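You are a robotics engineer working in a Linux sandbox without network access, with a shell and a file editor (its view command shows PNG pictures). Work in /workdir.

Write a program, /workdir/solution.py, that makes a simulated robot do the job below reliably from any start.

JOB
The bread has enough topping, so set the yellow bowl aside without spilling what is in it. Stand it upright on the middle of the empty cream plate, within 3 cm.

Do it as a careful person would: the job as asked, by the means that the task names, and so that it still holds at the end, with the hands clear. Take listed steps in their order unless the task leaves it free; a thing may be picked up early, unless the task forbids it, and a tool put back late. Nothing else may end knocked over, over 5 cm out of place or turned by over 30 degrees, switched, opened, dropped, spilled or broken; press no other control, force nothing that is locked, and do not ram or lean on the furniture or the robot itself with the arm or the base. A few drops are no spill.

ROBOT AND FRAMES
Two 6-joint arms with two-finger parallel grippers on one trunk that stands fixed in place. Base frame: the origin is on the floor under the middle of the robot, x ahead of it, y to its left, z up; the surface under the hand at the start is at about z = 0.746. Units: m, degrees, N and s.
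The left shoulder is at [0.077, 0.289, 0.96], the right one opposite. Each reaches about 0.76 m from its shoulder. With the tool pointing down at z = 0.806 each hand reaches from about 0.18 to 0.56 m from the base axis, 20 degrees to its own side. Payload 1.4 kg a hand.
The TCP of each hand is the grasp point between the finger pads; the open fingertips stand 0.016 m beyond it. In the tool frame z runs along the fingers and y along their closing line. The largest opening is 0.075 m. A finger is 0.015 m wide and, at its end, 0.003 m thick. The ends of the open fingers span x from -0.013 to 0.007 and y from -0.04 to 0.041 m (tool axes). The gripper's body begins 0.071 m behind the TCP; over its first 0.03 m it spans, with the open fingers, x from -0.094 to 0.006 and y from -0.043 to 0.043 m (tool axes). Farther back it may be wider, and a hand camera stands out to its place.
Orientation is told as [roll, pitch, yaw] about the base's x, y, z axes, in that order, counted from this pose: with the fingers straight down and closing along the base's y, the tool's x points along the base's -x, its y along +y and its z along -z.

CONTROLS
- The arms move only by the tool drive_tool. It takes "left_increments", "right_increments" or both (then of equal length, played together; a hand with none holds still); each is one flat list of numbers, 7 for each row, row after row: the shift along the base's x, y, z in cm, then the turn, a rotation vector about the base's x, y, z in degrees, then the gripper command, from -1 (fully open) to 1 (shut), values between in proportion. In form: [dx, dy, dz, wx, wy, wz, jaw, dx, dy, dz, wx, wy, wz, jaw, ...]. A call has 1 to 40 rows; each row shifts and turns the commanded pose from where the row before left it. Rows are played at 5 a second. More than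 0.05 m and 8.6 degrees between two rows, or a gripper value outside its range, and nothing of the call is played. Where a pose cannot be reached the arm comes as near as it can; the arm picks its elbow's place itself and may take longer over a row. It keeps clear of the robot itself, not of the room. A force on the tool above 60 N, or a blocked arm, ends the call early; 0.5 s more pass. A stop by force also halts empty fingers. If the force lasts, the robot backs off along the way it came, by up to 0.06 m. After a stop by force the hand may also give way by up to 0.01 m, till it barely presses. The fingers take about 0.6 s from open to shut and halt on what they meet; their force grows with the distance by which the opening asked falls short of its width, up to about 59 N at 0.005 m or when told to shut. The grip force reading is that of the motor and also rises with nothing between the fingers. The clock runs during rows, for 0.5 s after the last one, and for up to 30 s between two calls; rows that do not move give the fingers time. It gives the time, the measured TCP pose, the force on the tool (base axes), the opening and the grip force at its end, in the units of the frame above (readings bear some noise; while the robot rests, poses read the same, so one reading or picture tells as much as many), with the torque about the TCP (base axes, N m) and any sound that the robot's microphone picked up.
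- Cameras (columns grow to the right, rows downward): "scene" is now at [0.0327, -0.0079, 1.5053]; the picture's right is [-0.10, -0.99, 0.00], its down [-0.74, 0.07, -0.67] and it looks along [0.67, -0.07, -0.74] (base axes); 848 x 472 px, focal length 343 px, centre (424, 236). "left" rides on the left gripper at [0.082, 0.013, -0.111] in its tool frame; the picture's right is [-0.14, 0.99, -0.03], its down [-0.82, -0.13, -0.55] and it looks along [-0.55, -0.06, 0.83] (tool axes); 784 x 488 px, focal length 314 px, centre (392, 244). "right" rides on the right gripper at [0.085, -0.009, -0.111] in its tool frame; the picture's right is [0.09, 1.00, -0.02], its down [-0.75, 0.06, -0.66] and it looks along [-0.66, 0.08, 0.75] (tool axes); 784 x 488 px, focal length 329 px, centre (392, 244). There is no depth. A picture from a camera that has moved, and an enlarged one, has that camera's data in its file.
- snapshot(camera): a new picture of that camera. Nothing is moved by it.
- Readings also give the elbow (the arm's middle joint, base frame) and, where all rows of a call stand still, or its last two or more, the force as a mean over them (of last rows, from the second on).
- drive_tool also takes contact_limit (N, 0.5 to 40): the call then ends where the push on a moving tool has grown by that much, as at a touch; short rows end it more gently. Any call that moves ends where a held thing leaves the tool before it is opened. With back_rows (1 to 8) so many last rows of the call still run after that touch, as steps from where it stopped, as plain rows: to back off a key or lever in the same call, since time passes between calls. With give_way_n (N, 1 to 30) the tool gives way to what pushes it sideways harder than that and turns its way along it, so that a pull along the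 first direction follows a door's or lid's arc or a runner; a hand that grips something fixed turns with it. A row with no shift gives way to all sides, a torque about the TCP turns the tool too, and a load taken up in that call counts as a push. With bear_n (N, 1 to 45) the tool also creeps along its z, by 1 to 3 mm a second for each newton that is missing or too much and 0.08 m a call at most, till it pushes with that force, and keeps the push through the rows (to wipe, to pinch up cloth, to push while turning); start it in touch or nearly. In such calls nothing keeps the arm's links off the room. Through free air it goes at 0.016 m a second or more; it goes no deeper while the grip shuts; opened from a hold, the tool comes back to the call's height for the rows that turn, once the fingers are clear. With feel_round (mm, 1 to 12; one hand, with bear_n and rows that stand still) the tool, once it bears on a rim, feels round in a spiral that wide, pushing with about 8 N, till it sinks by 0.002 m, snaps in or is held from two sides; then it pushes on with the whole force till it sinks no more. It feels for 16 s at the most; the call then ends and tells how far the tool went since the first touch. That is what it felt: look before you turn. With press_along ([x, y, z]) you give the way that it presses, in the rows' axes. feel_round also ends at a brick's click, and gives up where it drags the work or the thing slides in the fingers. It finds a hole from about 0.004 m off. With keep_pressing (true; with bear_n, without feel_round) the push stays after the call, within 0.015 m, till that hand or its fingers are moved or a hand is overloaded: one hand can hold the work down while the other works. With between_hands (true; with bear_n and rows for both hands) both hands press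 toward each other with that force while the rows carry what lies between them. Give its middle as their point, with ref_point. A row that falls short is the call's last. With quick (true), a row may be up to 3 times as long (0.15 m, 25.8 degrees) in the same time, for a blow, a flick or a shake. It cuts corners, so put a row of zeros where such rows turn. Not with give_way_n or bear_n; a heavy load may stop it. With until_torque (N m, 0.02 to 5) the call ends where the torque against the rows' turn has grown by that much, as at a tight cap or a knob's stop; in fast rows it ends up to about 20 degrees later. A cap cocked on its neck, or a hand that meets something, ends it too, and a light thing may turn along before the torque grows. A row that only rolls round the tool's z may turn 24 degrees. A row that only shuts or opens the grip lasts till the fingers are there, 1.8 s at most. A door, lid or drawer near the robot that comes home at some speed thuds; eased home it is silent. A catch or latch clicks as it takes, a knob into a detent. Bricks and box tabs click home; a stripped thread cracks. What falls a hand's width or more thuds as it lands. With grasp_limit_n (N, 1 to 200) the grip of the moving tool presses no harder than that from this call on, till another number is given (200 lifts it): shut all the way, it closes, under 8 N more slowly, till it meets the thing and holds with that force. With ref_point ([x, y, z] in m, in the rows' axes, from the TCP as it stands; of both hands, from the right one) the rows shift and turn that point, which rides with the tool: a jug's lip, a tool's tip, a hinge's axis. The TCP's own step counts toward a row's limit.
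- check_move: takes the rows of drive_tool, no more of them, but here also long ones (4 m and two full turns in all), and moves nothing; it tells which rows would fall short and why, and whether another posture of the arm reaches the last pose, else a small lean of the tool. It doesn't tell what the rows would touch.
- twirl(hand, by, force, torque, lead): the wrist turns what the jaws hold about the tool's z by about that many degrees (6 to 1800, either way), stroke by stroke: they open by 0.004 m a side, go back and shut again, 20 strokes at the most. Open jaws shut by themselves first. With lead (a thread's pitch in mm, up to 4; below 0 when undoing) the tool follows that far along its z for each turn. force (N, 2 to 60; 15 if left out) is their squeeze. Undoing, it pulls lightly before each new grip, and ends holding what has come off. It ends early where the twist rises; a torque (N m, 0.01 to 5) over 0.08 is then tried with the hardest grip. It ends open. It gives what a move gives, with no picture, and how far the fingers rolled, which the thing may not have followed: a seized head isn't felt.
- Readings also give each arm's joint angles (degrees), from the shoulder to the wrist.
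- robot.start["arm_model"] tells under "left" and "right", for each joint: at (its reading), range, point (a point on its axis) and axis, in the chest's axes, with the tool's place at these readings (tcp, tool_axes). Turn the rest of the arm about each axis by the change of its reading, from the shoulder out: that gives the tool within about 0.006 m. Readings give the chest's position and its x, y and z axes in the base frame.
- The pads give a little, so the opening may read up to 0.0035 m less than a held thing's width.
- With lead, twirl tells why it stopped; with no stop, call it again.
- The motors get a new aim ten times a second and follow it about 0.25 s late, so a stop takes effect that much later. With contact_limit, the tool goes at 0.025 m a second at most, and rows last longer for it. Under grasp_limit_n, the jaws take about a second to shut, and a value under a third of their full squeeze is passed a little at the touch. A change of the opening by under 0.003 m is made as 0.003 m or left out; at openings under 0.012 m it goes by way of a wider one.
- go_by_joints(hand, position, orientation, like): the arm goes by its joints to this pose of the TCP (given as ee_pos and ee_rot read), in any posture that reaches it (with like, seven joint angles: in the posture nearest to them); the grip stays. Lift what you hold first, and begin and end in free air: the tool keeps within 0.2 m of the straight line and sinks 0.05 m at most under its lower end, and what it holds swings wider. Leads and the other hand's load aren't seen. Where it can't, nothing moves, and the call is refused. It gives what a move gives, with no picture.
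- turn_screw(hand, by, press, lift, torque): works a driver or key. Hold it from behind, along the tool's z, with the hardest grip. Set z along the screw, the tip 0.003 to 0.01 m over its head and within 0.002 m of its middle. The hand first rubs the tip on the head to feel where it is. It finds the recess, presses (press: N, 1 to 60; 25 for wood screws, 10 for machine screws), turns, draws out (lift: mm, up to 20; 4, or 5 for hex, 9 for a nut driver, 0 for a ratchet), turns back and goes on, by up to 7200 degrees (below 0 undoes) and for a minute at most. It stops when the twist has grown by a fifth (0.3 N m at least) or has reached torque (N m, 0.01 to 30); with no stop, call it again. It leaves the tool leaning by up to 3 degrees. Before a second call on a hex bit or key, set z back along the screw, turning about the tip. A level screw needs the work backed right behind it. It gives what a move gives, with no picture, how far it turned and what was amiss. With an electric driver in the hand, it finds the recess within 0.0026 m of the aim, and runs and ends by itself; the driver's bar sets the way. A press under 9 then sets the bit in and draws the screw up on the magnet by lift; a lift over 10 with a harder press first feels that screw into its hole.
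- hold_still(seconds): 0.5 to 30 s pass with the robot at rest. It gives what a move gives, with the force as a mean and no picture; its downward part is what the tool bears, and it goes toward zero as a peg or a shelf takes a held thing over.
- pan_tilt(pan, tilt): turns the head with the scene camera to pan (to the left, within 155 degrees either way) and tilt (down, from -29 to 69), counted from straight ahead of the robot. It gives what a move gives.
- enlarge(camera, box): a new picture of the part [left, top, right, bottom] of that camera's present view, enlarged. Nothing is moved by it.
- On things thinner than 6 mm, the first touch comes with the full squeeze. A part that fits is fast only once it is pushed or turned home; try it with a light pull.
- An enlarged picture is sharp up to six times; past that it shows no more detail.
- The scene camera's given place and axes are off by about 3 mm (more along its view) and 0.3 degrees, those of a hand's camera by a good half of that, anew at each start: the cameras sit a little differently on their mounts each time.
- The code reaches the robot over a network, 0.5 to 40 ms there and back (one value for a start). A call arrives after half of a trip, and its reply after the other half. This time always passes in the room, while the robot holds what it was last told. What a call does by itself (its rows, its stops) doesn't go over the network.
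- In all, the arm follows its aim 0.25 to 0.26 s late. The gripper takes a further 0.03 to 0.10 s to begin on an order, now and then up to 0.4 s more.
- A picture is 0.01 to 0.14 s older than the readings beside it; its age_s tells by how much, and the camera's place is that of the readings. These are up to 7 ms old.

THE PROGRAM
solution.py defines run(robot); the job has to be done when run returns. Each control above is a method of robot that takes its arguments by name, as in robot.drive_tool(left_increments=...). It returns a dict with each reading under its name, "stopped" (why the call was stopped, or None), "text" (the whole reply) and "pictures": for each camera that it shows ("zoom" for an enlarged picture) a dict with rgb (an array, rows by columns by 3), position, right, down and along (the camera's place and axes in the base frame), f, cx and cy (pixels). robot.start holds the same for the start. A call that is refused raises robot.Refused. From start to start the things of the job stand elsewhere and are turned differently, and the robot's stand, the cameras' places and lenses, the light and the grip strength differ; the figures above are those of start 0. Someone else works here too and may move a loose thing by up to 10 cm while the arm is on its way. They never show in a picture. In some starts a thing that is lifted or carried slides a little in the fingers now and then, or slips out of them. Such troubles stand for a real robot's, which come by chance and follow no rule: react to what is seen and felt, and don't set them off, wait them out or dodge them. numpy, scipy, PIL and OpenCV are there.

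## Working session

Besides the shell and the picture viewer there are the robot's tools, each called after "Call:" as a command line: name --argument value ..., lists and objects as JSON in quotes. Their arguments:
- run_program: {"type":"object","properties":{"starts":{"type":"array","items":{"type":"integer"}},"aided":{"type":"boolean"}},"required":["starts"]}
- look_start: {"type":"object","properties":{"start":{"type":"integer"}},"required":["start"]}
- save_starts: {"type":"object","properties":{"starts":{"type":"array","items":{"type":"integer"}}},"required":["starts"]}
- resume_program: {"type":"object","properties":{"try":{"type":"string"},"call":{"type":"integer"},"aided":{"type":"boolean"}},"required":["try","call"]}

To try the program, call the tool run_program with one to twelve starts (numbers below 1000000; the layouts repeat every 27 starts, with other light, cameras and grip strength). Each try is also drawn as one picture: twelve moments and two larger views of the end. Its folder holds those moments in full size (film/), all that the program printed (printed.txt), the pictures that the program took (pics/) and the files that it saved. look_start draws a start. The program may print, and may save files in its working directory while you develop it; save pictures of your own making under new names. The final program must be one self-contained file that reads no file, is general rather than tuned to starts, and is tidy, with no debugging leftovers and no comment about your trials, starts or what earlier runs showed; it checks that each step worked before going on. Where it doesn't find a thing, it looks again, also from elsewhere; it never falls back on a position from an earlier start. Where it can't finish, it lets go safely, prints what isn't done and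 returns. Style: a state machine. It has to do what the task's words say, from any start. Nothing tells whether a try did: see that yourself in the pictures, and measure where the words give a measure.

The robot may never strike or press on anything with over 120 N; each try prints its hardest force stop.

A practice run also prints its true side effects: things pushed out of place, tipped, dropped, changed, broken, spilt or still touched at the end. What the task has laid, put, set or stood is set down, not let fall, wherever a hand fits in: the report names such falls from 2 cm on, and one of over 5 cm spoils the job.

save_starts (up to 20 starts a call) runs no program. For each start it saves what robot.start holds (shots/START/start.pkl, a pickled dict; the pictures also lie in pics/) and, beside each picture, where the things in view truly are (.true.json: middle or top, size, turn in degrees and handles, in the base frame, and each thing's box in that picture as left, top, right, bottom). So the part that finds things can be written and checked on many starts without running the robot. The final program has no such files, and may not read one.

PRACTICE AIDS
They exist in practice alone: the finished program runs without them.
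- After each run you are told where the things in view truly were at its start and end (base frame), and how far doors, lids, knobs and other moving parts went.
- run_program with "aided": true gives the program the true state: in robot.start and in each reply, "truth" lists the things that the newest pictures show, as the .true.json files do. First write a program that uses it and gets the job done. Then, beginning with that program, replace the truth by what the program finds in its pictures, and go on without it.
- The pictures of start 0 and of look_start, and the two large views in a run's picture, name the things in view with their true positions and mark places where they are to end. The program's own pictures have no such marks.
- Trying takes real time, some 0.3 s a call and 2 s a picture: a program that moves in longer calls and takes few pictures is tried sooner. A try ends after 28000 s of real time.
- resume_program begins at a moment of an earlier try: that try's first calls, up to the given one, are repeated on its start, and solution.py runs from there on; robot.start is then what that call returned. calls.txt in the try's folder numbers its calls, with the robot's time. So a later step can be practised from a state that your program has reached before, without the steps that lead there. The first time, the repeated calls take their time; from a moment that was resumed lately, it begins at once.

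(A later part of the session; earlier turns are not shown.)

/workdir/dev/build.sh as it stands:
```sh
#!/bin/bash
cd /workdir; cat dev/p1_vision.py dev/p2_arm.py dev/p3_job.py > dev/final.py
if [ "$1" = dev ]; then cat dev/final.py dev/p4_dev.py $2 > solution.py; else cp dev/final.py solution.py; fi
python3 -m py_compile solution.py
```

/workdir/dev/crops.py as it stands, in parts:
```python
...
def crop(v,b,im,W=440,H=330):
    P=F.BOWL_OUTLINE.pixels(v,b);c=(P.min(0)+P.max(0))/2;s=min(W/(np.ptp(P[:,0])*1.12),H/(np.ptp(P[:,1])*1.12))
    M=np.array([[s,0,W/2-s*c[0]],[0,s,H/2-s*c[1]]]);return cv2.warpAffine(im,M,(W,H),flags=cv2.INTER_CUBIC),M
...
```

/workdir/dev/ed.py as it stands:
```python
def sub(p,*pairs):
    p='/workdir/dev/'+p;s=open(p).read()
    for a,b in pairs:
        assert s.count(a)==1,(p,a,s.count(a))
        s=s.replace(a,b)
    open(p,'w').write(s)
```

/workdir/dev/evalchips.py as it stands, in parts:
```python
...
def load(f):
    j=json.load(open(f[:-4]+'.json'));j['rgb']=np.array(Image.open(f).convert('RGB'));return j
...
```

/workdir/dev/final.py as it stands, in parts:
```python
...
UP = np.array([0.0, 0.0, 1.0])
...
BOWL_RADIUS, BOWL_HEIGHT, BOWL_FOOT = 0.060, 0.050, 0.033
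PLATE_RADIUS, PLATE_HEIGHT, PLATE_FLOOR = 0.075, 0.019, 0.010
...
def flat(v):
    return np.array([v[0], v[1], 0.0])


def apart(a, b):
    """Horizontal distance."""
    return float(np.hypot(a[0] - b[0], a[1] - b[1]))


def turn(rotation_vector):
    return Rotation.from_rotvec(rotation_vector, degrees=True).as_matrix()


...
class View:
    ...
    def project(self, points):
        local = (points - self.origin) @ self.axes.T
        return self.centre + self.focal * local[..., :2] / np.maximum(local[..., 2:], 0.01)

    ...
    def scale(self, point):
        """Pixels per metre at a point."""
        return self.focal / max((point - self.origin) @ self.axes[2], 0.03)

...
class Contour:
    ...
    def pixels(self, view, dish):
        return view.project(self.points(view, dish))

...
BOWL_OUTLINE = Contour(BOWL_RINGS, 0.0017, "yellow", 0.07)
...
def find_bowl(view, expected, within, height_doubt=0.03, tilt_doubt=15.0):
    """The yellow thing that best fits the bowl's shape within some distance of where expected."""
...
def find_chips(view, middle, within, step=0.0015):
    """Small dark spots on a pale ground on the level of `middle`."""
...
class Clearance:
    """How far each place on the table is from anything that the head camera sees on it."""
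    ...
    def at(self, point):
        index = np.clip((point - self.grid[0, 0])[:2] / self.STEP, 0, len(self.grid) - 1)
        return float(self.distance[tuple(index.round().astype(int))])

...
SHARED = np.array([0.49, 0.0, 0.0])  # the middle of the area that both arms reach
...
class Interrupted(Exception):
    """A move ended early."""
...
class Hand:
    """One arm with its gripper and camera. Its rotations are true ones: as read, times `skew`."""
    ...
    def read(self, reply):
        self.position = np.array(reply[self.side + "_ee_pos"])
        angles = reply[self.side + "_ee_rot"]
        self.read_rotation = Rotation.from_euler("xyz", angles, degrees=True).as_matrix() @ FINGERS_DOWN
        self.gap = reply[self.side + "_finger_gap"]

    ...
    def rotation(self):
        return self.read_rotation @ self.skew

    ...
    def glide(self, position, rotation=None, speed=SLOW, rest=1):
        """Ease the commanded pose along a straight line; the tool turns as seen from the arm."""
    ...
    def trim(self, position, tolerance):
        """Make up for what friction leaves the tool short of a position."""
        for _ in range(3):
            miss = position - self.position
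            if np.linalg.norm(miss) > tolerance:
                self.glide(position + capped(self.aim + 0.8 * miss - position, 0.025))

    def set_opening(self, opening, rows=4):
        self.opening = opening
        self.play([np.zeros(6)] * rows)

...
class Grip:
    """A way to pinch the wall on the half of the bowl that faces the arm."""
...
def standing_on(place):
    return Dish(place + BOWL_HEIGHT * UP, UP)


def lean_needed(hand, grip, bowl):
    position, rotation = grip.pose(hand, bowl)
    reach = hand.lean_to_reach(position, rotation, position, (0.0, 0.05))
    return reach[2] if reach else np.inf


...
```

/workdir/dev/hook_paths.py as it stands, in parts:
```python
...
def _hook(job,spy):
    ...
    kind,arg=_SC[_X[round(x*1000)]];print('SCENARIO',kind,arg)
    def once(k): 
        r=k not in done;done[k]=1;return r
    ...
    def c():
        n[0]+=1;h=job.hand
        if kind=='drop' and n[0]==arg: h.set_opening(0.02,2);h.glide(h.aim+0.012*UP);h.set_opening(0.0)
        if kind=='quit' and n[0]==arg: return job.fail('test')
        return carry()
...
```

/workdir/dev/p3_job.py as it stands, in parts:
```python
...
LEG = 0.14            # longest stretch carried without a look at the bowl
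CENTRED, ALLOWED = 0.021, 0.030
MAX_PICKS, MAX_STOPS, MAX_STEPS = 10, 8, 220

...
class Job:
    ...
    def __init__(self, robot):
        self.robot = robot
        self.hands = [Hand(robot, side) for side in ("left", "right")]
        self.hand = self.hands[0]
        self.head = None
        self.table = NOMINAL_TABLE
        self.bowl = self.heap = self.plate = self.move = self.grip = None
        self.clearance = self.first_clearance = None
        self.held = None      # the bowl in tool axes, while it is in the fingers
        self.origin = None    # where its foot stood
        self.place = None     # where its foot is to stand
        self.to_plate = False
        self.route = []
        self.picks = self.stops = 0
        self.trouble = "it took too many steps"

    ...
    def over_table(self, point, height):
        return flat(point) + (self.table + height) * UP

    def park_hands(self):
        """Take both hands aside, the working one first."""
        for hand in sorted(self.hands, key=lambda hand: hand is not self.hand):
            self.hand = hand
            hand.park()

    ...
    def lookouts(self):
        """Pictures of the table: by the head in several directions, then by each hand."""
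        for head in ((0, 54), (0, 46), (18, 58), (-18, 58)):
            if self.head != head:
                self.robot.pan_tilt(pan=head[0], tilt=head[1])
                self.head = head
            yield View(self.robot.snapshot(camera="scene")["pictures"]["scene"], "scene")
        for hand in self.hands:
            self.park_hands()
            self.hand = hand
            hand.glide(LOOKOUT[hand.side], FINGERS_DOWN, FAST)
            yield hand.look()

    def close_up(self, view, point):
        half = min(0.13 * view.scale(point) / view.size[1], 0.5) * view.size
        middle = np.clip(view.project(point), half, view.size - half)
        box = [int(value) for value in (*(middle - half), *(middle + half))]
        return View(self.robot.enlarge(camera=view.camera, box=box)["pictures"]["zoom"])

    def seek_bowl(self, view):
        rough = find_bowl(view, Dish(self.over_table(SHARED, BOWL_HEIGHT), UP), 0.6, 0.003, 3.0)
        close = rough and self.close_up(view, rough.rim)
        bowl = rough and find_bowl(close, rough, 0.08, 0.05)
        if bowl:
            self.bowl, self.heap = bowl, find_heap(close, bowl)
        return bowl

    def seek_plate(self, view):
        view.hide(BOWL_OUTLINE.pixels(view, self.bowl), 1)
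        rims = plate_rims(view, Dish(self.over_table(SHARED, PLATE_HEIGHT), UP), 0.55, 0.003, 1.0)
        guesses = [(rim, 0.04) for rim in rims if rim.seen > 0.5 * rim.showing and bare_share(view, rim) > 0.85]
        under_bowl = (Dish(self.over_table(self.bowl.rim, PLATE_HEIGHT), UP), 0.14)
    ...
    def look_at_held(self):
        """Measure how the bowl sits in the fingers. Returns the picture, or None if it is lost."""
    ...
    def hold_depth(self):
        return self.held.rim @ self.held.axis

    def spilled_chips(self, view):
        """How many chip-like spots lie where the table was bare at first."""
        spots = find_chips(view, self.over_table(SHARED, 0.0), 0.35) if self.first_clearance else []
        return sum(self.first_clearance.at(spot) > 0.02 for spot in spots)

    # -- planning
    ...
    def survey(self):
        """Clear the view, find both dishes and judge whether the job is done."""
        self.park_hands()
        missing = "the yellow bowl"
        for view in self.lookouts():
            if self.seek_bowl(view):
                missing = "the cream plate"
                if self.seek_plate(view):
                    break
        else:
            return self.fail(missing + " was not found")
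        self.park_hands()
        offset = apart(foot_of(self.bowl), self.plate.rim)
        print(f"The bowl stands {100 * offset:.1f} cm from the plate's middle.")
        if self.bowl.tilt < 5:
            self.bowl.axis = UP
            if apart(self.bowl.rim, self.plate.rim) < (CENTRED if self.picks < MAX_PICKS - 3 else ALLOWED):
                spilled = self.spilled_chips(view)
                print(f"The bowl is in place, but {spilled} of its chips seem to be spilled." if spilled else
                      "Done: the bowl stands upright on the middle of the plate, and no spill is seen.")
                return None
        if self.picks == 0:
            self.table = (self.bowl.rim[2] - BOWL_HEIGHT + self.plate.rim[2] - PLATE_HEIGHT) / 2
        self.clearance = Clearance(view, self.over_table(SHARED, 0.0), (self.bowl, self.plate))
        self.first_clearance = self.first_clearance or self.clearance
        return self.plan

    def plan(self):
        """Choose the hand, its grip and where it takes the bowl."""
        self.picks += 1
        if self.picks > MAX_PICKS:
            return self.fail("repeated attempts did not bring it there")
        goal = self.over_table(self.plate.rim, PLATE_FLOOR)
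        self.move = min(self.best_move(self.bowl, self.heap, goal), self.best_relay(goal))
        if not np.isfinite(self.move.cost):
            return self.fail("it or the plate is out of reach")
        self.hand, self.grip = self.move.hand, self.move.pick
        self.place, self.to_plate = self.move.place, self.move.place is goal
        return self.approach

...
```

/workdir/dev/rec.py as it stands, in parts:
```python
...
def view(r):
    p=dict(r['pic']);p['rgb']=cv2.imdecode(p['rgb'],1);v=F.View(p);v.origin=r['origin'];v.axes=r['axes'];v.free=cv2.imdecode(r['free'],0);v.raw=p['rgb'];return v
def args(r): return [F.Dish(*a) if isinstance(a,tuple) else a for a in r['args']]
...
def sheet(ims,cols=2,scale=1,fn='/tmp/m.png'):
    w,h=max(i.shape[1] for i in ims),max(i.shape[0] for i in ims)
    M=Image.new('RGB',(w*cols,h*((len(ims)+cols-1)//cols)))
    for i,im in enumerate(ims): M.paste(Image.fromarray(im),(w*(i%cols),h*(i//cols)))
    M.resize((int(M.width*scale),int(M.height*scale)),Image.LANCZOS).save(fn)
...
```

```bash
cd /workdir && cat > dev/creep.py <<'EOF'
import sys,pickle,glob,numpy as np
for pat in sys.argv[1:]:
  for d in sorted(glob.glob('/workdir/runs/'+pat)):
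    A=pickle.load(open(d+'/rec.pkl','rb'));R=[r for r in A if r['fn']=='chips' and len(r['C'])>3];B={r['n']:r for r in A if r['fn']=='find_bowl'};o=''
    for a,b in zip(R,R[1:]):
        if b['state']in('approach','survey'): continue
        D=np.linalg.norm(a['C'][:,None,:2]-b['C'][None,:,:2],axis=2);m=np.percentile(D.min(int(len(a['C'])<len(b['C']))),60)
        if b['state']=='pinch': o+=f" |g{B[b['n']]['gap']*1000:.1f}"
        if b['state']=='withdraw': o+=f" g{B[a['n']]['gap']*1000:.1f}"
        o+=f' {m:.0f}'
    print(d.split('/')[-1],o)
EOF
python3 dev/creep.py '028*' '029*'
```

```text
028_start10  |g5.3 2 1 1 1 0 0 1 g5.3 1
028_start37  |g4.4 2 1 1 1 g4.4 1 |g4.8 3 1 0 1 1 0 1 g4.8 1
028_start38  |g4.5 2 1 1 2 0 1 g4.3 1
028_start39  |g5.1 5 6 1 1 0 g4.8 1 |g4.8 3 1 1 1 0 1 g4.8 1
028_start40  |g5.3 3 1 1 1 1 0 1 g5.0 1
028_start54  |g4.9 3 0 1 0 0 0 g4.9 0
028_start55  |g5.1 5 1 1 1 1 0 1 g5.1 1
028_start56  |g5.9 2 1 6 1 1 g5.5 1 |g4.4 4 1 1 1 1 0 1 g4.4 1
028_start58  |g5.0 4 1 2 1 g5.0 4 |g5.3 3 1 1 1 1 0 0 g5.0 2
028_start59  |g4.5 4 1 2 0 g4.5 2 |g4.8 2 1 1 1 0 0 1 g4.8 1
028_start60  |g4.7 5 1 7 1 1 0 1 g4.0 1
028_start61  |g4.4 3 6 1 1 0 g4.4 3 |g4.8 4 1 1 1 0 1 g4.8 1
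029_start62  |g5.1 4 1 6 1 1 0 0 0 1 1 g4.2 1
029_start63  |g4.8 3 1 2 g4.8 2
029_start64  |g4.2 5 1 2 0 g4.2 1 |g5.4 2 1 2 1 1 0 0 g4.8 2
029_start65  |g3.9 6 1 1 1 0 1 1 1 0 g3.9 0 |g4.6 3 0 1 1 0 1 g4.6 1
029_start67  |g4.6 4 0 1 1 1 0 1 g4.8 1
029_start81  |g4.2 2 1 1 1 0 1 1 0 0 g4.2 1
029_start82  |g5.5 4 2 1 1 1 0 1 g5.3 2
029_start85  |g5.5 1 1 2 1 g5.3 3 |g4.6 3 1 1 1 1 0 1 g4.6 1
029_start86  |g4.7 5 1 2 1 g4.7 1 |g4.5 4 0 1 1 1 0 1 g4.5 3 |g4.0 3 2 2 0 1 g3.8 1
029_start87  |g4.6 5 1 1 1 1 0 5 g4.6 3 |g4.6 4 1 1 0 0 g4.6 1
```

```bash
cd /workdir && python3 - <<'EOF'
import pickle,numpy as np
A=pickle.load(open('runs/029_start62/rec.pkl','rb'))
for r in A:
    if r['fn']=='chips' and r['n'] in(8,13,20,25,30,37,50): print(r['n'],sorted(map(tuple,r['C'][:,:3].round().astype(int).tolist())))
S=np.zeros((0,3))
import glob
for d in glob.glob('runs/028*'):
    for r in [r for r in pickle.load(open(d+'/rec.pkl','rb')) if r['fn']=='chips'][:2]:
        for c in r['C'][:,:3]:
            if not len(S) or np.linalg.norm(S-c,axis=1).min()>3.5: S=np.vstack([S,c])
print(len(S),sorted(S.round().astype(int).tolist()));np.save('data/chips0.npy',S)
EOF
```

```text
8 [(-31, -3, -15), (-17, 10, -16), (-16, -16, -16), (-2, -4, -16), (0, 18, -16), (6, 7, -16), (10, -10, -16), (13, -21, -6), (13, -18, -16), (21, -28, -3), (21, 0, -16), (23, -10, -13), (25, -20, -16), (32, -8, -15)]
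13 [(-31, -3, -15), (-17, 10, -16), (-16, -16, -16), (-11, -27, -15), (-2, -4, -16), (0, -28, -16), (0, 18, -16), (6, 7, -16), (10, -10, -16), (13, -21, -6), (13, -18, -16), (21, 0, -16), (23, -10, -13), (32, -8, -15)]
20 [(-29, -4, -15), (-19, -25, -15), (-17, -15, -15), (-15, 9, -16), (-5, -16, -16), (-3, -6, -15), (0, 17, -15), (4, -18, -13), (5, 4, -15), (8, -7, -15), (14, -16, -15), (17, -7, -13), (18, 3, -15), (30, -3, -15)]
25 [(-13, -22, -16), (-8, -2, -16), (-6, -11, -16), (-2, -22, -15), (2, -12, -16), (3, 3, -16), (4, 17, -16), (7, -22, -16), (13, -3, -15), (15, -12, -16), (17, 11, -16), (21, -1, -16), (26, -12, -16), (33, 0, -15)]
30 [(-14, -21, -15), (-8, -2, -16), (-7, -11, -16), (-2, -22, -15), (2, -11, -16), (2, 2, -16), (4, 16, -15), (6, -22, -16), (13, -3, -15), (14, -11, -16), (17, 10, -15), (21, -2, -16), (26, -12, -16), (32, -1, -16)]
37 [(-13, -21, -15), (-11, -32, -14), (-8, -1, -16), (-7, -11, -16), (-2, -29, -13), (-2, -21, -15), (2, -12, -16), (3, 2, -16), (7, -21, -15), (13, -1, -15), (15, -12, -16), (18, 11, -16), (21, -1, -16), (27, -12, -16)]
50 [(-12, -22, -15), (-11, -32, -14), (-7, -11, -15), (-7, -2, -16), (-2, -29, -13), (-1, -22, -15), (3, -12, -15), (3, 2, -16), (7, -22, -15), (13, -3, -15), (15, -11, -16), (18, 11, -15), (22, -1, -15), (28, -12, -16)]
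20 [[-30, -4, -15], [-17, 9, -16], [-14, -17, -15], [-10, -27, -15], [-1, -4, -15], [0, -28, -15], [1, 17, -15], [6, 6, -16], [8, -30, -11], [10, -37, -8], [11, -10, -15], [13, -22, -6], [15, -31, -14], [15, -18, -16], [21, -28, -2], [22, 0, -15], [23, -29, -12], [23, -10, -13], [25, -21, -15], [32, -8, -15]]
```

```bash
cd /workdir && ls runs/029_start62/pics/*.png | xargs -n1 basename | tr '\n' ' '; python3 - <<'EOF'
import sys;sys.path.insert(0,'/workdir/dev')
from rec import *
T=[]
for d in('029_start62','026_start10','027_start13'):
    A=[r for r in load('/workdir/runs/'+d) if r['fn']=='find_bowl']
    for r in([a for a in A if a['state']=='approach'][0],[a for a in A if a['state']=='withdraw'][-1],A[-1]):
        v=view(r);b=F.find_bowl(v,*args(r)[:4]);P=F.BOWL_OUTLINE.pixels(v,b);c=v.project(b.rim-0.035*F.UP);h=0.05*v.scale(b.rim)
        T.append(np.array(Image.fromarray((255*(v.raw/255)**0.6).astype(np.uint8)).crop((*(c-h).astype(int),*(c+h).astype(int))).resize((480,480),Image.BICUBIC)))
sheet(T,3)
EOF
```

```text
000_left.png 000_right.png 000_scene.png 005_scene.png 006_zoom.png 007_zoom.png 010_left.png 012_left.png 015_left.png 024_left.png 027_left.png 030_left.png 032_left.png 034_left.png 035_left.png 036_scene.png 037_zoom.png 039_left.png 041_left.png 042_left.png 043_scene.png 044_zoom.png 046_left.png 056_left.png 063_scene.png 064_zoom.png 065_zoom.png 
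```

View /tmp/m.png

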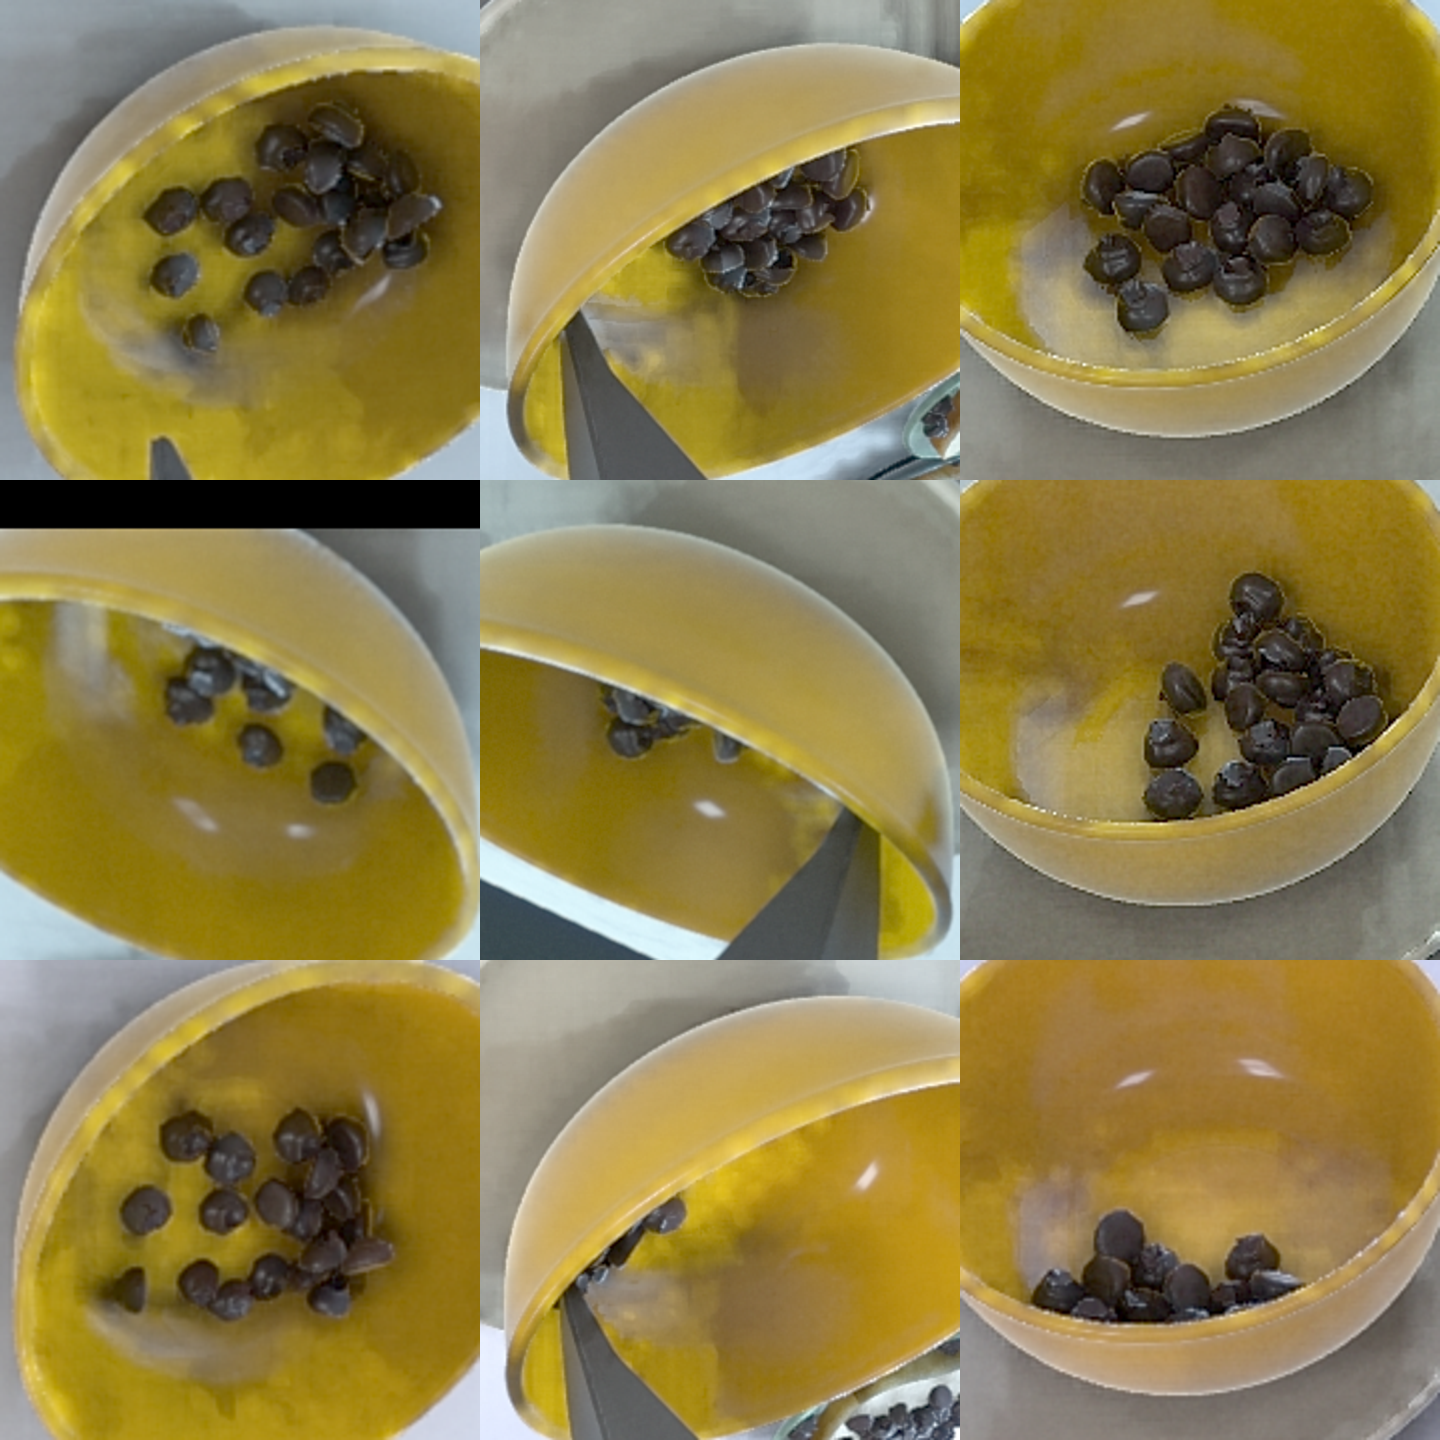

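```bash
cd /workdir && python3 - <<'EOF'
import sys,pickle;sys.path.insert(0,'/workdir/dev')
from final import *
class R: start=pickle.load(open('/workdir/shots/0/start.pkl','rb'))
h=Hand(R,'left')
for d in (0.2,0.25,0.3,0.58,0.60,0.62,0.63,0.64,0.65,0.66,0.68,0.70,0.72,0.74):
    p=flat(h.linkage.base)+turn(-20*UP)@[d,0,0]+0.756*UP
    print(d,[(sw,[lean_needed(h,Grip(s,sw,sw),standing_on(p)) for s in(1,-1)]) for sw in(15,22,28,35,42,50)])
EOF
```

```text
0.2 [(15, [0, 0]), (22, [inf, inf]), (28, [inf, inf]), (35, [inf, inf]), (42, [inf, inf]), (50, [inf, inf])]
0.25 [(15, [0, 0]), (22, [0, 0]), (28, [0, 0]), (35, [0, 0]), (42, [inf, inf]), (50, [inf, inf])]
0.3 [(15, [0, 0]), (22, [0, 0]), (28, [0, 0]), (35, [0, 0]), (42, [0, 0]), (50, [inf, inf])]
0.58 [(15, [0, 0]), (22, [0, 0]), (28, [0, 0]), (35, [0, 0]), (42, [0, 0]), (50, [0, 0])]
0.6 [(15, [0, 0]), (22, [0, 0]), (28, [0, 0]), (35, [0, 0]), (42, [0, 0]), (50, [0, 0])]
0.62 [(15, [2, 2]), (22, [0, 0]), (28, [0, 0]), (35, [0, 0]), (42, [0, 0]), (50, [0, 0])]
0.63 [(15, [4, 4]), (22, [2, 2]), (28, [0, 0]), (35, [0, 0]), (42, [0, 0]), (50, [0, 0])]
0.64 [(15, [7, 7]), (22, [4, 4]), (28, [2, 2]), (35, [0, 0]), (42, [0, 0]), (50, [0, 0])]
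0.65 [(15, [11, 11]), (22, [7, 7]), (28, [4, 4]), (35, [0, 0]), (42, [0, 0]), (50, [0, 0])]
0.66 [(15, [11, 11]), (22, [11, 11]), (28, [7, 7]), (35, [2, 2]), (42, [0, 0]), (50, [0, 0])]
0.68 [(15, [16, 16]), (22, [16, 16]), (28, [11, 11]), (35, [7, 7]), (42, [2, 2]), (50, [0, 0])]
0.7 [(15, [22, 22]), (22, [22, 22]), (28, [16, 16]), (35, [11, 11]), (42, [7, 7]), (50, [0, 0])]
0.72 [(15, [inf, inf]), (22, [inf, inf]), (28, [22, 22]), (35, [16, 16]), (42, [11, 11]), (50, [7, 7])]
0.74 [(15, [inf, inf]), (22, [inf, inf]), (28, [inf, inf]), (35, [22, 22]), (42, [22, 22]), (50, [11, 11])]
```

```bash
cd /workdir && python3 - <<'EOF'
import sys;sys.path.insert(0,'dev')
from ed import sub
sub('p3_job.py',
("self.move = self.grip = None\n        self.clearance = self.first_clearance = None\n","self.clearance = self.move = self.grip = None\n        self.at_first = {}    # the clearance as each camera first saw it\n"),
('''        spots = find_chips(view, self.over_table(SHARED, 0.0), 0.35) if self.first_clearance else []
        return sum(self.first_clearance.at(spot) > 0.02 for spot in spots)
''','''        spots = find_chips(view, self.over_table(SHARED, 0.0), 0.35)
        return sum(self.at_first[view.camera].at(spot) > 0.02 for spot in spots)
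'''))
s=open('dev/p3_job.py').read()
a=s.index('        self.park_hands()\n        offset =');b=s.index('    def plan(')
s=s[:a]+'''        self.park_hands()
        if self.picks == 0:
            self.table = (self.bowl.rim[2] - BOWL_HEIGHT + self.plate.rim[2] - PLATE_HEIGHT) / 2
        self.clearance = Clearance(view, self.over_table(SHARED, 0.0), (self.bowl, self.plate))
        self.spilled = self.count_spilled(view)
        return self.judge

    def judge(self):
        """End if the bowl stands upright on the plate's middle."""
        offset = apart(self.bowl.rim, self.plate.rim)
        print(f"The bowl stands {100 * offset:.1f} cm from the plate's middle.")
        if self.bowl.tilt > UPRIGHT:
            return self.plan
        self.bowl.axis = UP
        if offset > (CENTRED if self.picks < MAX_PICKS // 2 else ALLOWED):
            return self.plan
        if self.spilled:
            print(f"Not fully done: the bowl is in place, but {self.spilled} chip(s) seem to be spilled.")
        else:
            print("Done: the bowl stands upright on the middle of the plate, and no spill is seen.")
        return None

'''+s[b:]
open('dev/p3_job.py','w').write(s)
sub('p3_job.py',("def spilled_chips(","def count_spilled("),
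('''        spots = find_chips(view, self.over_table(SHARED, 0.0), 0.35)
        return sum(self.at_first[view.camera].at(spot) > 0.02 for spot in spots)
''','''        before = self.at_first.setdefault(view.camera, self.clearance)
        return sum(before.at(spot) > 0.02 for spot in find_chips(view, self.over_table(SHARED, 0.0), 0.35))
'''),
("self.picks = self.stops = 0","self.picks = self.stops = self.spilled = 0"),
("Clear the view, find both dishes and judge whether the job is done.","Clear the view and find both dishes."),
("CENTRED, ALLOWED = 0.021, 0.030\n","CENTRED, ALLOWED = 0.021, 0.030  # offset from the plate's middle: aimed at, and at the most\nUPRIGHT = 5           # largest measured tilt of a bowl that stands on its whole foot\n"))
sub('hook_paths.py',("h.set_opening(0.02,2);h.glide(h.aim+0.012*UP);h.set_opening(0.0)","h.set_opening(0.02,2);h.opening=0.0;raise Interrupted('test drop')\n        if kind=='shallow' and n[0]==1:\n            h.set_opening(0.02,2);g=h.position-(job.hold_depth()-0.002)*h.rotation[:,2];h.glide(g);h.trim(g,0.002);h.set_opening(0.013,1);h.set_opening(0.0);job.look_at_held()"),
("    def once(k): ","    if kind=='short':\n        for h in job.hands: h.linkage.span-=arg\n    def once(k): "))
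EOF
cat dev/hook_paths.py > /tmp/h.py; cat >> /tmp/h.py <<'EOF'
_SC={6:('drop',2),8:('drop',3),7:('shallow',0),10:('short',0.04),0:('short',0.04),9:('plate',(0,0.15)),1:('drop',4)}
EOF
dev/build.sh dev /tmp/h.py
```

```text
(no output)
```

Call:
run_program --starts '[114,89,88,91,108,90,109]' --aided true

```text
start 114: the program ran to its end; ended at 103 s after 79 calls; force stops 0; side effects: chip bowl was pushed out of place; picture: runs/030_start114/film.png
truly, at the start (base frame, m): yellow bowl middle [0.535, -0.277, 0.772], turned 151.0 degrees; plate middle [0.599, 0.022, 0.757], turned -177.0 degrees; chocolate chip middle [0.53, -0.242, 0.77], turned -144.0 degrees; chocolate chip middle [0.528, -0.24, 0.76], turned -28.0 degrees; chocolate chip middle [0.544, -0.239, 0.764], turned 114.0 degrees; chocolate chip middle [0.534, -0.251, 0.766], turned -52.0 degrees; chocolate chip middle [0.531, -0.254, 0.756], turned 111.0 degrees; chocolate chip middle [0.545, -0.293, 0.756], turned 151.0 degrees; chocolate chip middle [0.53, -0.263, 0.757], turned -151.0 degrees
truly, at the end (base frame, m): yellow bowl middle [0.608, 0.024, 0.782], turned -48.0 degrees; plate middle [0.599, 0.022, 0.757], turned -177.0 degrees
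SCENARIO drop 2
The bowl stands 30.5 cm from the plate's middle.
A move ended early: test drop
The bowl has slipped out of the fingers.
The bowl stands 30.3 cm from the plate's middle.
The bowl stands 1.4 cm from the plate's middle.
Done: the bowl stands upright on the middle of the plate, and no spill is seen.

start 89: the program ran to its end; ended at 94 s after 77 calls; force stops 0; side effects: chip bowl was pushed out of place; chip bowl was pushed out of place; chip bowl was pushed out of place; picture: runs/030_start89/film.png
truly, at the start (base frame, m): yellow bowl middle [0.557, -0.059, 0.777], turned 45.0 degrees; plate middle [0.561, 0.158, 0.761], turned 154.0 degrees; chocolate chip middle [0.572, -0.044, 0.761], turned 6.0 degrees; chocolate chip middle [0.571, -0.059, 0.761], turned 103.0 degrees; chocolate chip middle [0.58, -0.05, 0.764], turned -69.0 degrees; chocolate chip middle [0.581, -0.065, 0.771], turned -159.0 degrees; chocolate chip middle [0.579, -0.062, 0.761], turned 5.0 degrees; chocolate chip middle [0.591, -0.064, 0.774], turned 109.0 degrees
truly, at the end (base frame, m): yellow bowl middle [0.568, 0.161, 0.787], turned 73.0 degrees; plate middle [0.561, 0.159, 0.761], turned 154.0 degrees; pink bowl middle [0.562, 0.672, 0.777], turned -65.0 degrees
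SCENARIO drop 3
The bowl stands 21.6 cm from the plate's middle.
A move ended early: test drop
The bowl has slipped out of the fingers.
The bowl stands 13.5 cm from the plate's middle.
The bowl stands 1.0 cm from the plate's middle.
Not fully done: the bowl is in place, but 2 chip(s) seem to be spilled.

start 88: the program ran to its end; ended at 159 s after 134 calls; force stops 0; side effects: none; picture: runs/030_start88/film.png
truly, at the start (base frame, m): yellow bowl middle [0.524, -0.278, 0.773], turned -135.0 degrees; plate middle [0.638, 0.091, 0.758], turned 76.0 degrees; chocolate chip middle [0.537, -0.29, 0.758], turned 166.0 degrees
truly, at the end (base frame, m): yellow bowl middle [0.64, 0.093, 0.784], turned 62.0 degrees; plate middle [0.641, 0.09, 0.758], turned 76.0 degrees; pink bowl middle [0.608, 0.584, 0.773], turned -76.0 degrees
SCENARIO shallow 0
The bowl stands 38.5 cm from the plate's middle.
The bowl has slid in the fingers; it is set down for a new hold.
The bowl stands 37.8 cm from the plate's middle.
The bowl stands 27.0 cm from the plate's middle.
The bowl stands 0.4 cm from the plate's middle.
Done: the bowl stands upright on the middle of the plate, and no spill is seen.

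start 91: the program ran to its end; ended at 109 s after 89 calls; force stops 0; side effects: none; picture: runs/030_start91/film.png
truly, at the start (base frame, m): yellow bowl middle [0.54, -0.081, 0.772], turned -166.0 degrees; plate middle [0.677, 0.199, 0.756], turned -104.0 degrees; chocolate chip middle [0.521, -0.047, 0.764], turned 157.0 degrees; chocolate chip middle [0.513, -0.059, 0.769], turned -101.0 degrees; chocolate chip middle [0.522, -0.063, 0.766], turned -10.0 degrees; chocolate chip middle [0.544, -0.052, 0.757], turned -126.0 degrees; chocolate chip middle [0.551, -0.061, 0.757], turned -101.0 degrees; chocolate chip middle [0.54, -0.077, 0.756], turned 105.0 degrees; chocolate chip middle [0.536, -0.089, 0.756], turned -170.0 degrees; chocolate chip middle [0.569, -0.07, 0.757], turned -109.0 degrees; chocolate chip middle [0.558, -0.086, 0.756], turned -166.0 degrees; chocolate chip middle [0.545, -0.099, 0.756], turned 135.0 degrees
truly, at the end (base frame, m): yellow bowl middle [0.684, 0.187, 0.782], turned -71.0 degrees; plate middle [0.677, 0.199, 0.756], turned -104.0 degrees
SCENARIO short 0.04
The bowl stands 31.2 cm from the plate's middle.
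The bowl stands 31.4 cm from the plate's middle.
The bowl stands 1.5 cm from the plate's middle.
Done: the bowl stands upright on the middle of the plate, and no spill is seen.

start 108: the program ran to its end; ended at 69 s after 48 calls; force stops 0; side effects: none; picture: runs/030_start108/film.png
truly, at the start (base frame, m): yellow bowl middle [0.645, -0.184, 0.771], turned 133.0 degrees; plate middle [0.603, 0.014, 0.756], turned -97.0 degrees; chocolate chip middle [0.645, -0.17, 0.755], turned -169.0 degrees; chocolate chip middle [0.651, -0.15, 0.769], turned -162.0 degrees; chocolate chip middle [0.65, -0.202, 0.755], turned 133.0 degrees; chocolate chip middle [0.649, -0.182, 0.755], turned 45.0 degrees; chocolate chip middle [0.652, -0.16, 0.765], turned -70.0 degrees; chocolate chip middle [0.65, -0.148, 0.759], turned -46.0 degrees; chocolate chip middle [0.665, -0.151, 0.763], turned 97.0 degrees; chocolate chip middle [0.669, -0.204, 0.756], turned -170.0 degrees; chocolate chip middle [0.668, -0.184, 0.756], turned -162.0 degrees; chocolate chip middle [0.666, -0.164, 0.756], turned 38.0 degrees; chocolate chip middle [0.672, -0.174, 0.756], turned 173.0 degrees
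truly, at the end (base frame, m): yellow bowl middle [0.596, 0.017, 0.781], turned 130.0 degrees; plate middle [0.603, 0.014, 0.756], turned -97.0 degrees
SCENARIO short 0.04
The bowl stands 20.1 cm from the plate's middle.
The bowl stands 0.6 cm from the plate's middle.
Done: the bowl stands upright on the middle of the plate, and no spill is seen.

start 90: the program ran to its end; ended at 163 s after 141 calls; force stops 0; side effects: none; picture: runs/030_start90/film.png
truly, at the start (base frame, m): yellow bowl middle [0.576, -0.148, 0.776], turned 138.0 degrees; plate middle [0.511, 0.204, 0.761], turned 53.0 degrees
truly, at the end (base frame, m): yellow bowl middle [0.521, 0.195, 0.787], turned 55.0 degrees; plate middle [0.511, 0.204, 0.761], turned 53.0 degrees; pink bowl middle [0.516, 0.678, 0.776], turned -141.0 degrees; chocolate chip middle [0.51, 0.206, 0.771], turned -7.0 degrees; chocolate chip middle [0.507, 0.189, 0.771], turned 42.0 degrees; chocolate chip middle [0.53, 0.209, 0.772], turned -29.0 degrees; chocolate chip middle [0.523, 0.199, 0.771], turned 58.0 degrees; chocolate chip middle [0.539, 0.207, 0.774], turned -77.0 degrees; chocolate chip middle [0.533, 0.194, 0.772], turned 161.0 degrees; chocolate chip middle [0.548, 0.212, 0.771], turned 141.0 degrees; chocolate chip middle [0.509, 0.169, 0.772], turned 117.0 degrees; chocolate chip middle [0.526, 0.186, 0.771], turned -72.0 degrees; chocolate chip middle [0.541, 0.195, 0.771], turned -26.0 degrees; chocolate chip middle [0.55, 0.203, 0.774], turned -156.0 degrees; chocolate chip middle [0.523, 0.173, 0.772], turned 114.0 degrees
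SCENARIO plate (0, 0.15)
The bowl stands 35.7 cm from the plate's middle.
The bowl stands 23.6 cm from the plate's middle.
The bowl stands 24.2 cm from the plate's middle.
The bowl stands 1.4 cm from the plate's middle.
Done: the bowl stands upright on the middle of the plate, and no spill is seen.

start 109: the program ran to its end; ended at 99 s after 77 calls; force stops 0; side effects: chip bowl was pushed out of place; chip bowl was pushed out of place; chip bowl was pushed out of place; picture: runs/030_start109/film.png
truly, at the start (base frame, m): yellow bowl middle [0.433, -0.141, 0.776], turned -28.0 degrees; plate middle [0.545, 0.195, 0.761], turned 9.0 degrees; chocolate chip middle [0.424, -0.179, 0.768], turned -65.0 degrees; chocolate chip middle [0.438, -0.175, 0.774], turned 36.0 degrees; chocolate chip middle [0.426, -0.171, 0.765], turned 43.0 degrees; chocolate chip middle [0.431, -0.175, 0.762], turned -147.0 degrees; chocolate chip middle [0.419, -0.166, 0.761], turned -124.0 degrees; chocolate chip middle [0.434, -0.167, 0.77], turned 128.0 degrees; chocolate chip middle [0.41, -0.16, 0.761], turned 11.0 degrees; chocolate chip middle [0.423, -0.125, 0.761], turned -28.0 degrees; chocolate chip middle [0.445, -0.171, 0.761], turned -108.0 degrees; chocolate chip middle [0.436, -0.163, 0.76], turned -68.0 degrees; chocolate chip middle [0.441, -0.125, 0.761], turned -88.0 degrees; chocolate chip middle [0.411, -0.148, 0.761], turned 37.0 degrees; chocolate chip middle [0.448, -0.161, 0.764], turned -143.0 degrees; chocolate chip middle [0.437, -0.155, 0.761], turned 30.0 degrees
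truly, at the end (base frame, m): yellow bowl middle [0.56, 0.207, 0.787], turned 78.0 degrees; plate middle [0.554, 0.206, 0.761], turned 8.0 degrees; chocolate chip middle [0.54, 0.211, 0.771], turned -70.0 degrees; chocolate chip middle [0.554, 0.225, 0.771], turned 45.0 degrees; pink bowl middle [0.568, 0.655, 0.776], turned -69.0 degrees; chocolate chip middle [0.547, 0.198, 0.771], turned 108.0 degrees; chocolate chip middle [0.57, 0.228, 0.771], turned 148.0 degrees; chocolate chip middle [0.562, 0.217, 0.771], turned -76.0 degrees; chocolate chip middle [0.541, 0.186, 0.771], turned 167.0 degrees; chocolate chip middle [0.559, 0.204, 0.771], turned 140.0 degrees; chocolate chip middle [0.57, 0.209, 0.772], turned 90.0 degrees; chocolate chip middle [0.578, 0.22, 0.773], turned -90.0 degrees
SCENARIO drop 4
The bowl stands 35.3 cm from the plate's middle.
A move ended early: test drop
The bowl has slipped out of the fingers.
The bowl stands 14.0 cm from the plate's middle.
The bowl stands 0.8 cm from the plate's middle.
Done: the bowl stands upright on the middle of the plate, and no spill is seen.
```

```bash
cd /workdir && python3 dev/brief.py '030*'; python3 - <<'EOF'
import glob,numpy as np
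from PIL import Image
M=Image.new('RGB',(1500,1260))
for i,n in enumerate((114,89,109)):
    d=f'/workdir/runs/030_start{n}/pics/';s=sorted(glob.glob(d+'*_scene.png'))[-1];z=sorted(glob.glob(d+'*_zoom.png'))[-1]
    M.paste(Image.open(s).crop((250,110,625,320)).resize((750,420),Image.BICUBIC),(0,420*i));M.paste(Image.open(z).resize((750,420)),(750,420*i))
M.save('/tmp/m.png')
EOF
```

```text
030_start108
   r(1,45,28)>28T sk-0.6,0.2,0.3 PIN z772t2!5/14d13 z801t2d14 z802t2d14 z809t3d14 ALI z809t3 LOW z789t1d13 td6:[2,-1,10] WIT z781t0
030_start109
   l(-1,30,15)>15T sk-2.4,2.9,0. PIN z778t3!2/14d19 z802t2d20 z804t2d19 z807t2d19 REC WIT z776t0!0/14
   l(-1,45,15)>15T sk-1.,3.8,-0.6 PIN z777t1!3/14d15 z802t2d16 z803t3d15 z811t2d15 ALI z811t2 LOW z800t2d16 td7:[5,-2,11] WIT z787t0
030_start114
   r(1,120,22)>22T sk-0.9,-0.4,0.3 PIN z772t1!3/14d15 z802t1d16 REC WIT z772t0!0/14
   r(-1,120,22)>22T sk-2.,-0.1,0.7 PIN z773t2d12 z801t1d13 z804t0d13 z812t1d13 z812t1d12 ALI z812t1 LOW z792t1d12 td8:[4,2,12] WIT z782t0
030_start88
   r(1,120,15)>0F sk1.,0.5,-0.2 PIN z774t2!5/14d14 z774t1d6 LOW z780t1d6 td8:[1,-2,12] WIT z773t0
   r(1,120,15)>0F sk0.9,0.6,-0.2 PIN z774t1d23 z805t6d24 z804t3d23 z804t3d24 LOW z784t2d23 td7:[6,1,12] WIT z773t0
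   l(1,90,22)>22T sk-0.4,-1.2,-0.1 PIN z774t1!5/12d14 z802t2d15 z809t2d15 z817t2d16 ALI z817t2 LOW z805t2d15 td9:[2,-2,11] WIT z784t0
030_start89
   l(1,15,15)>15T sk2.4,2.7,-0. PIN z777t1d15 z803t1!2/14d14 z806t2d14 REC WIT z777t0!2/14
   l(-1,15,15)>15T sk-4.,-0.1,2.4 PIN z778t2d14 z806t2!1/14d13 z805t1d13 z804t1d12 ALI z804t1 LOW z801t0d12 td8:[6,-2,11] WIT z787t0
030_start90
   r(1,75,15)>0F sk0.1,-4.1,-0.9 PIN z777t1d17 z801t3d18 z816t4d18 LOW z797t5d18 td10:[6,4,11] WIT z776t0
   l(1,45,15)>15T sk-1.5,0.2,0.4 PIN z777t2!8/14d14 z806t3d15 z809t2d15 z811t2d15 z818t0d15 ALI z818t0 RED z816t1d15 z811t1d15 z818t0d15 z816t1d15 LOW z791t1d14 td8:[2,-2,12] WIT z776t0
   l(1,15,15)>15T sk-1.3,1.3,0.6 PIN z778t3!7/14d13 z805t2d15 z808t1d15 z810t1d14 ALI z810t1 LOW z803t0d14 td8:[4,-1,10] WIT z787t0
030_start91
   r(1,75,22)>90F sk1.2,0.3,-0.4 PIN z772t1!5/9d16 z802t2d17 z799t2d17 LOW z785t1d17 td7:[4,-1,10] WIT z772t0
   l(-1,60,22)>22T sk-0.9,-3.2,1. PIN z773t2!3/6d14 z799t1d15 z803t2d15 z814t3d15 z819t9!2/6d15 ALI z819t9 LOW z798t7!6/14d14 td9:[4,1,12] WIT z782t0
```

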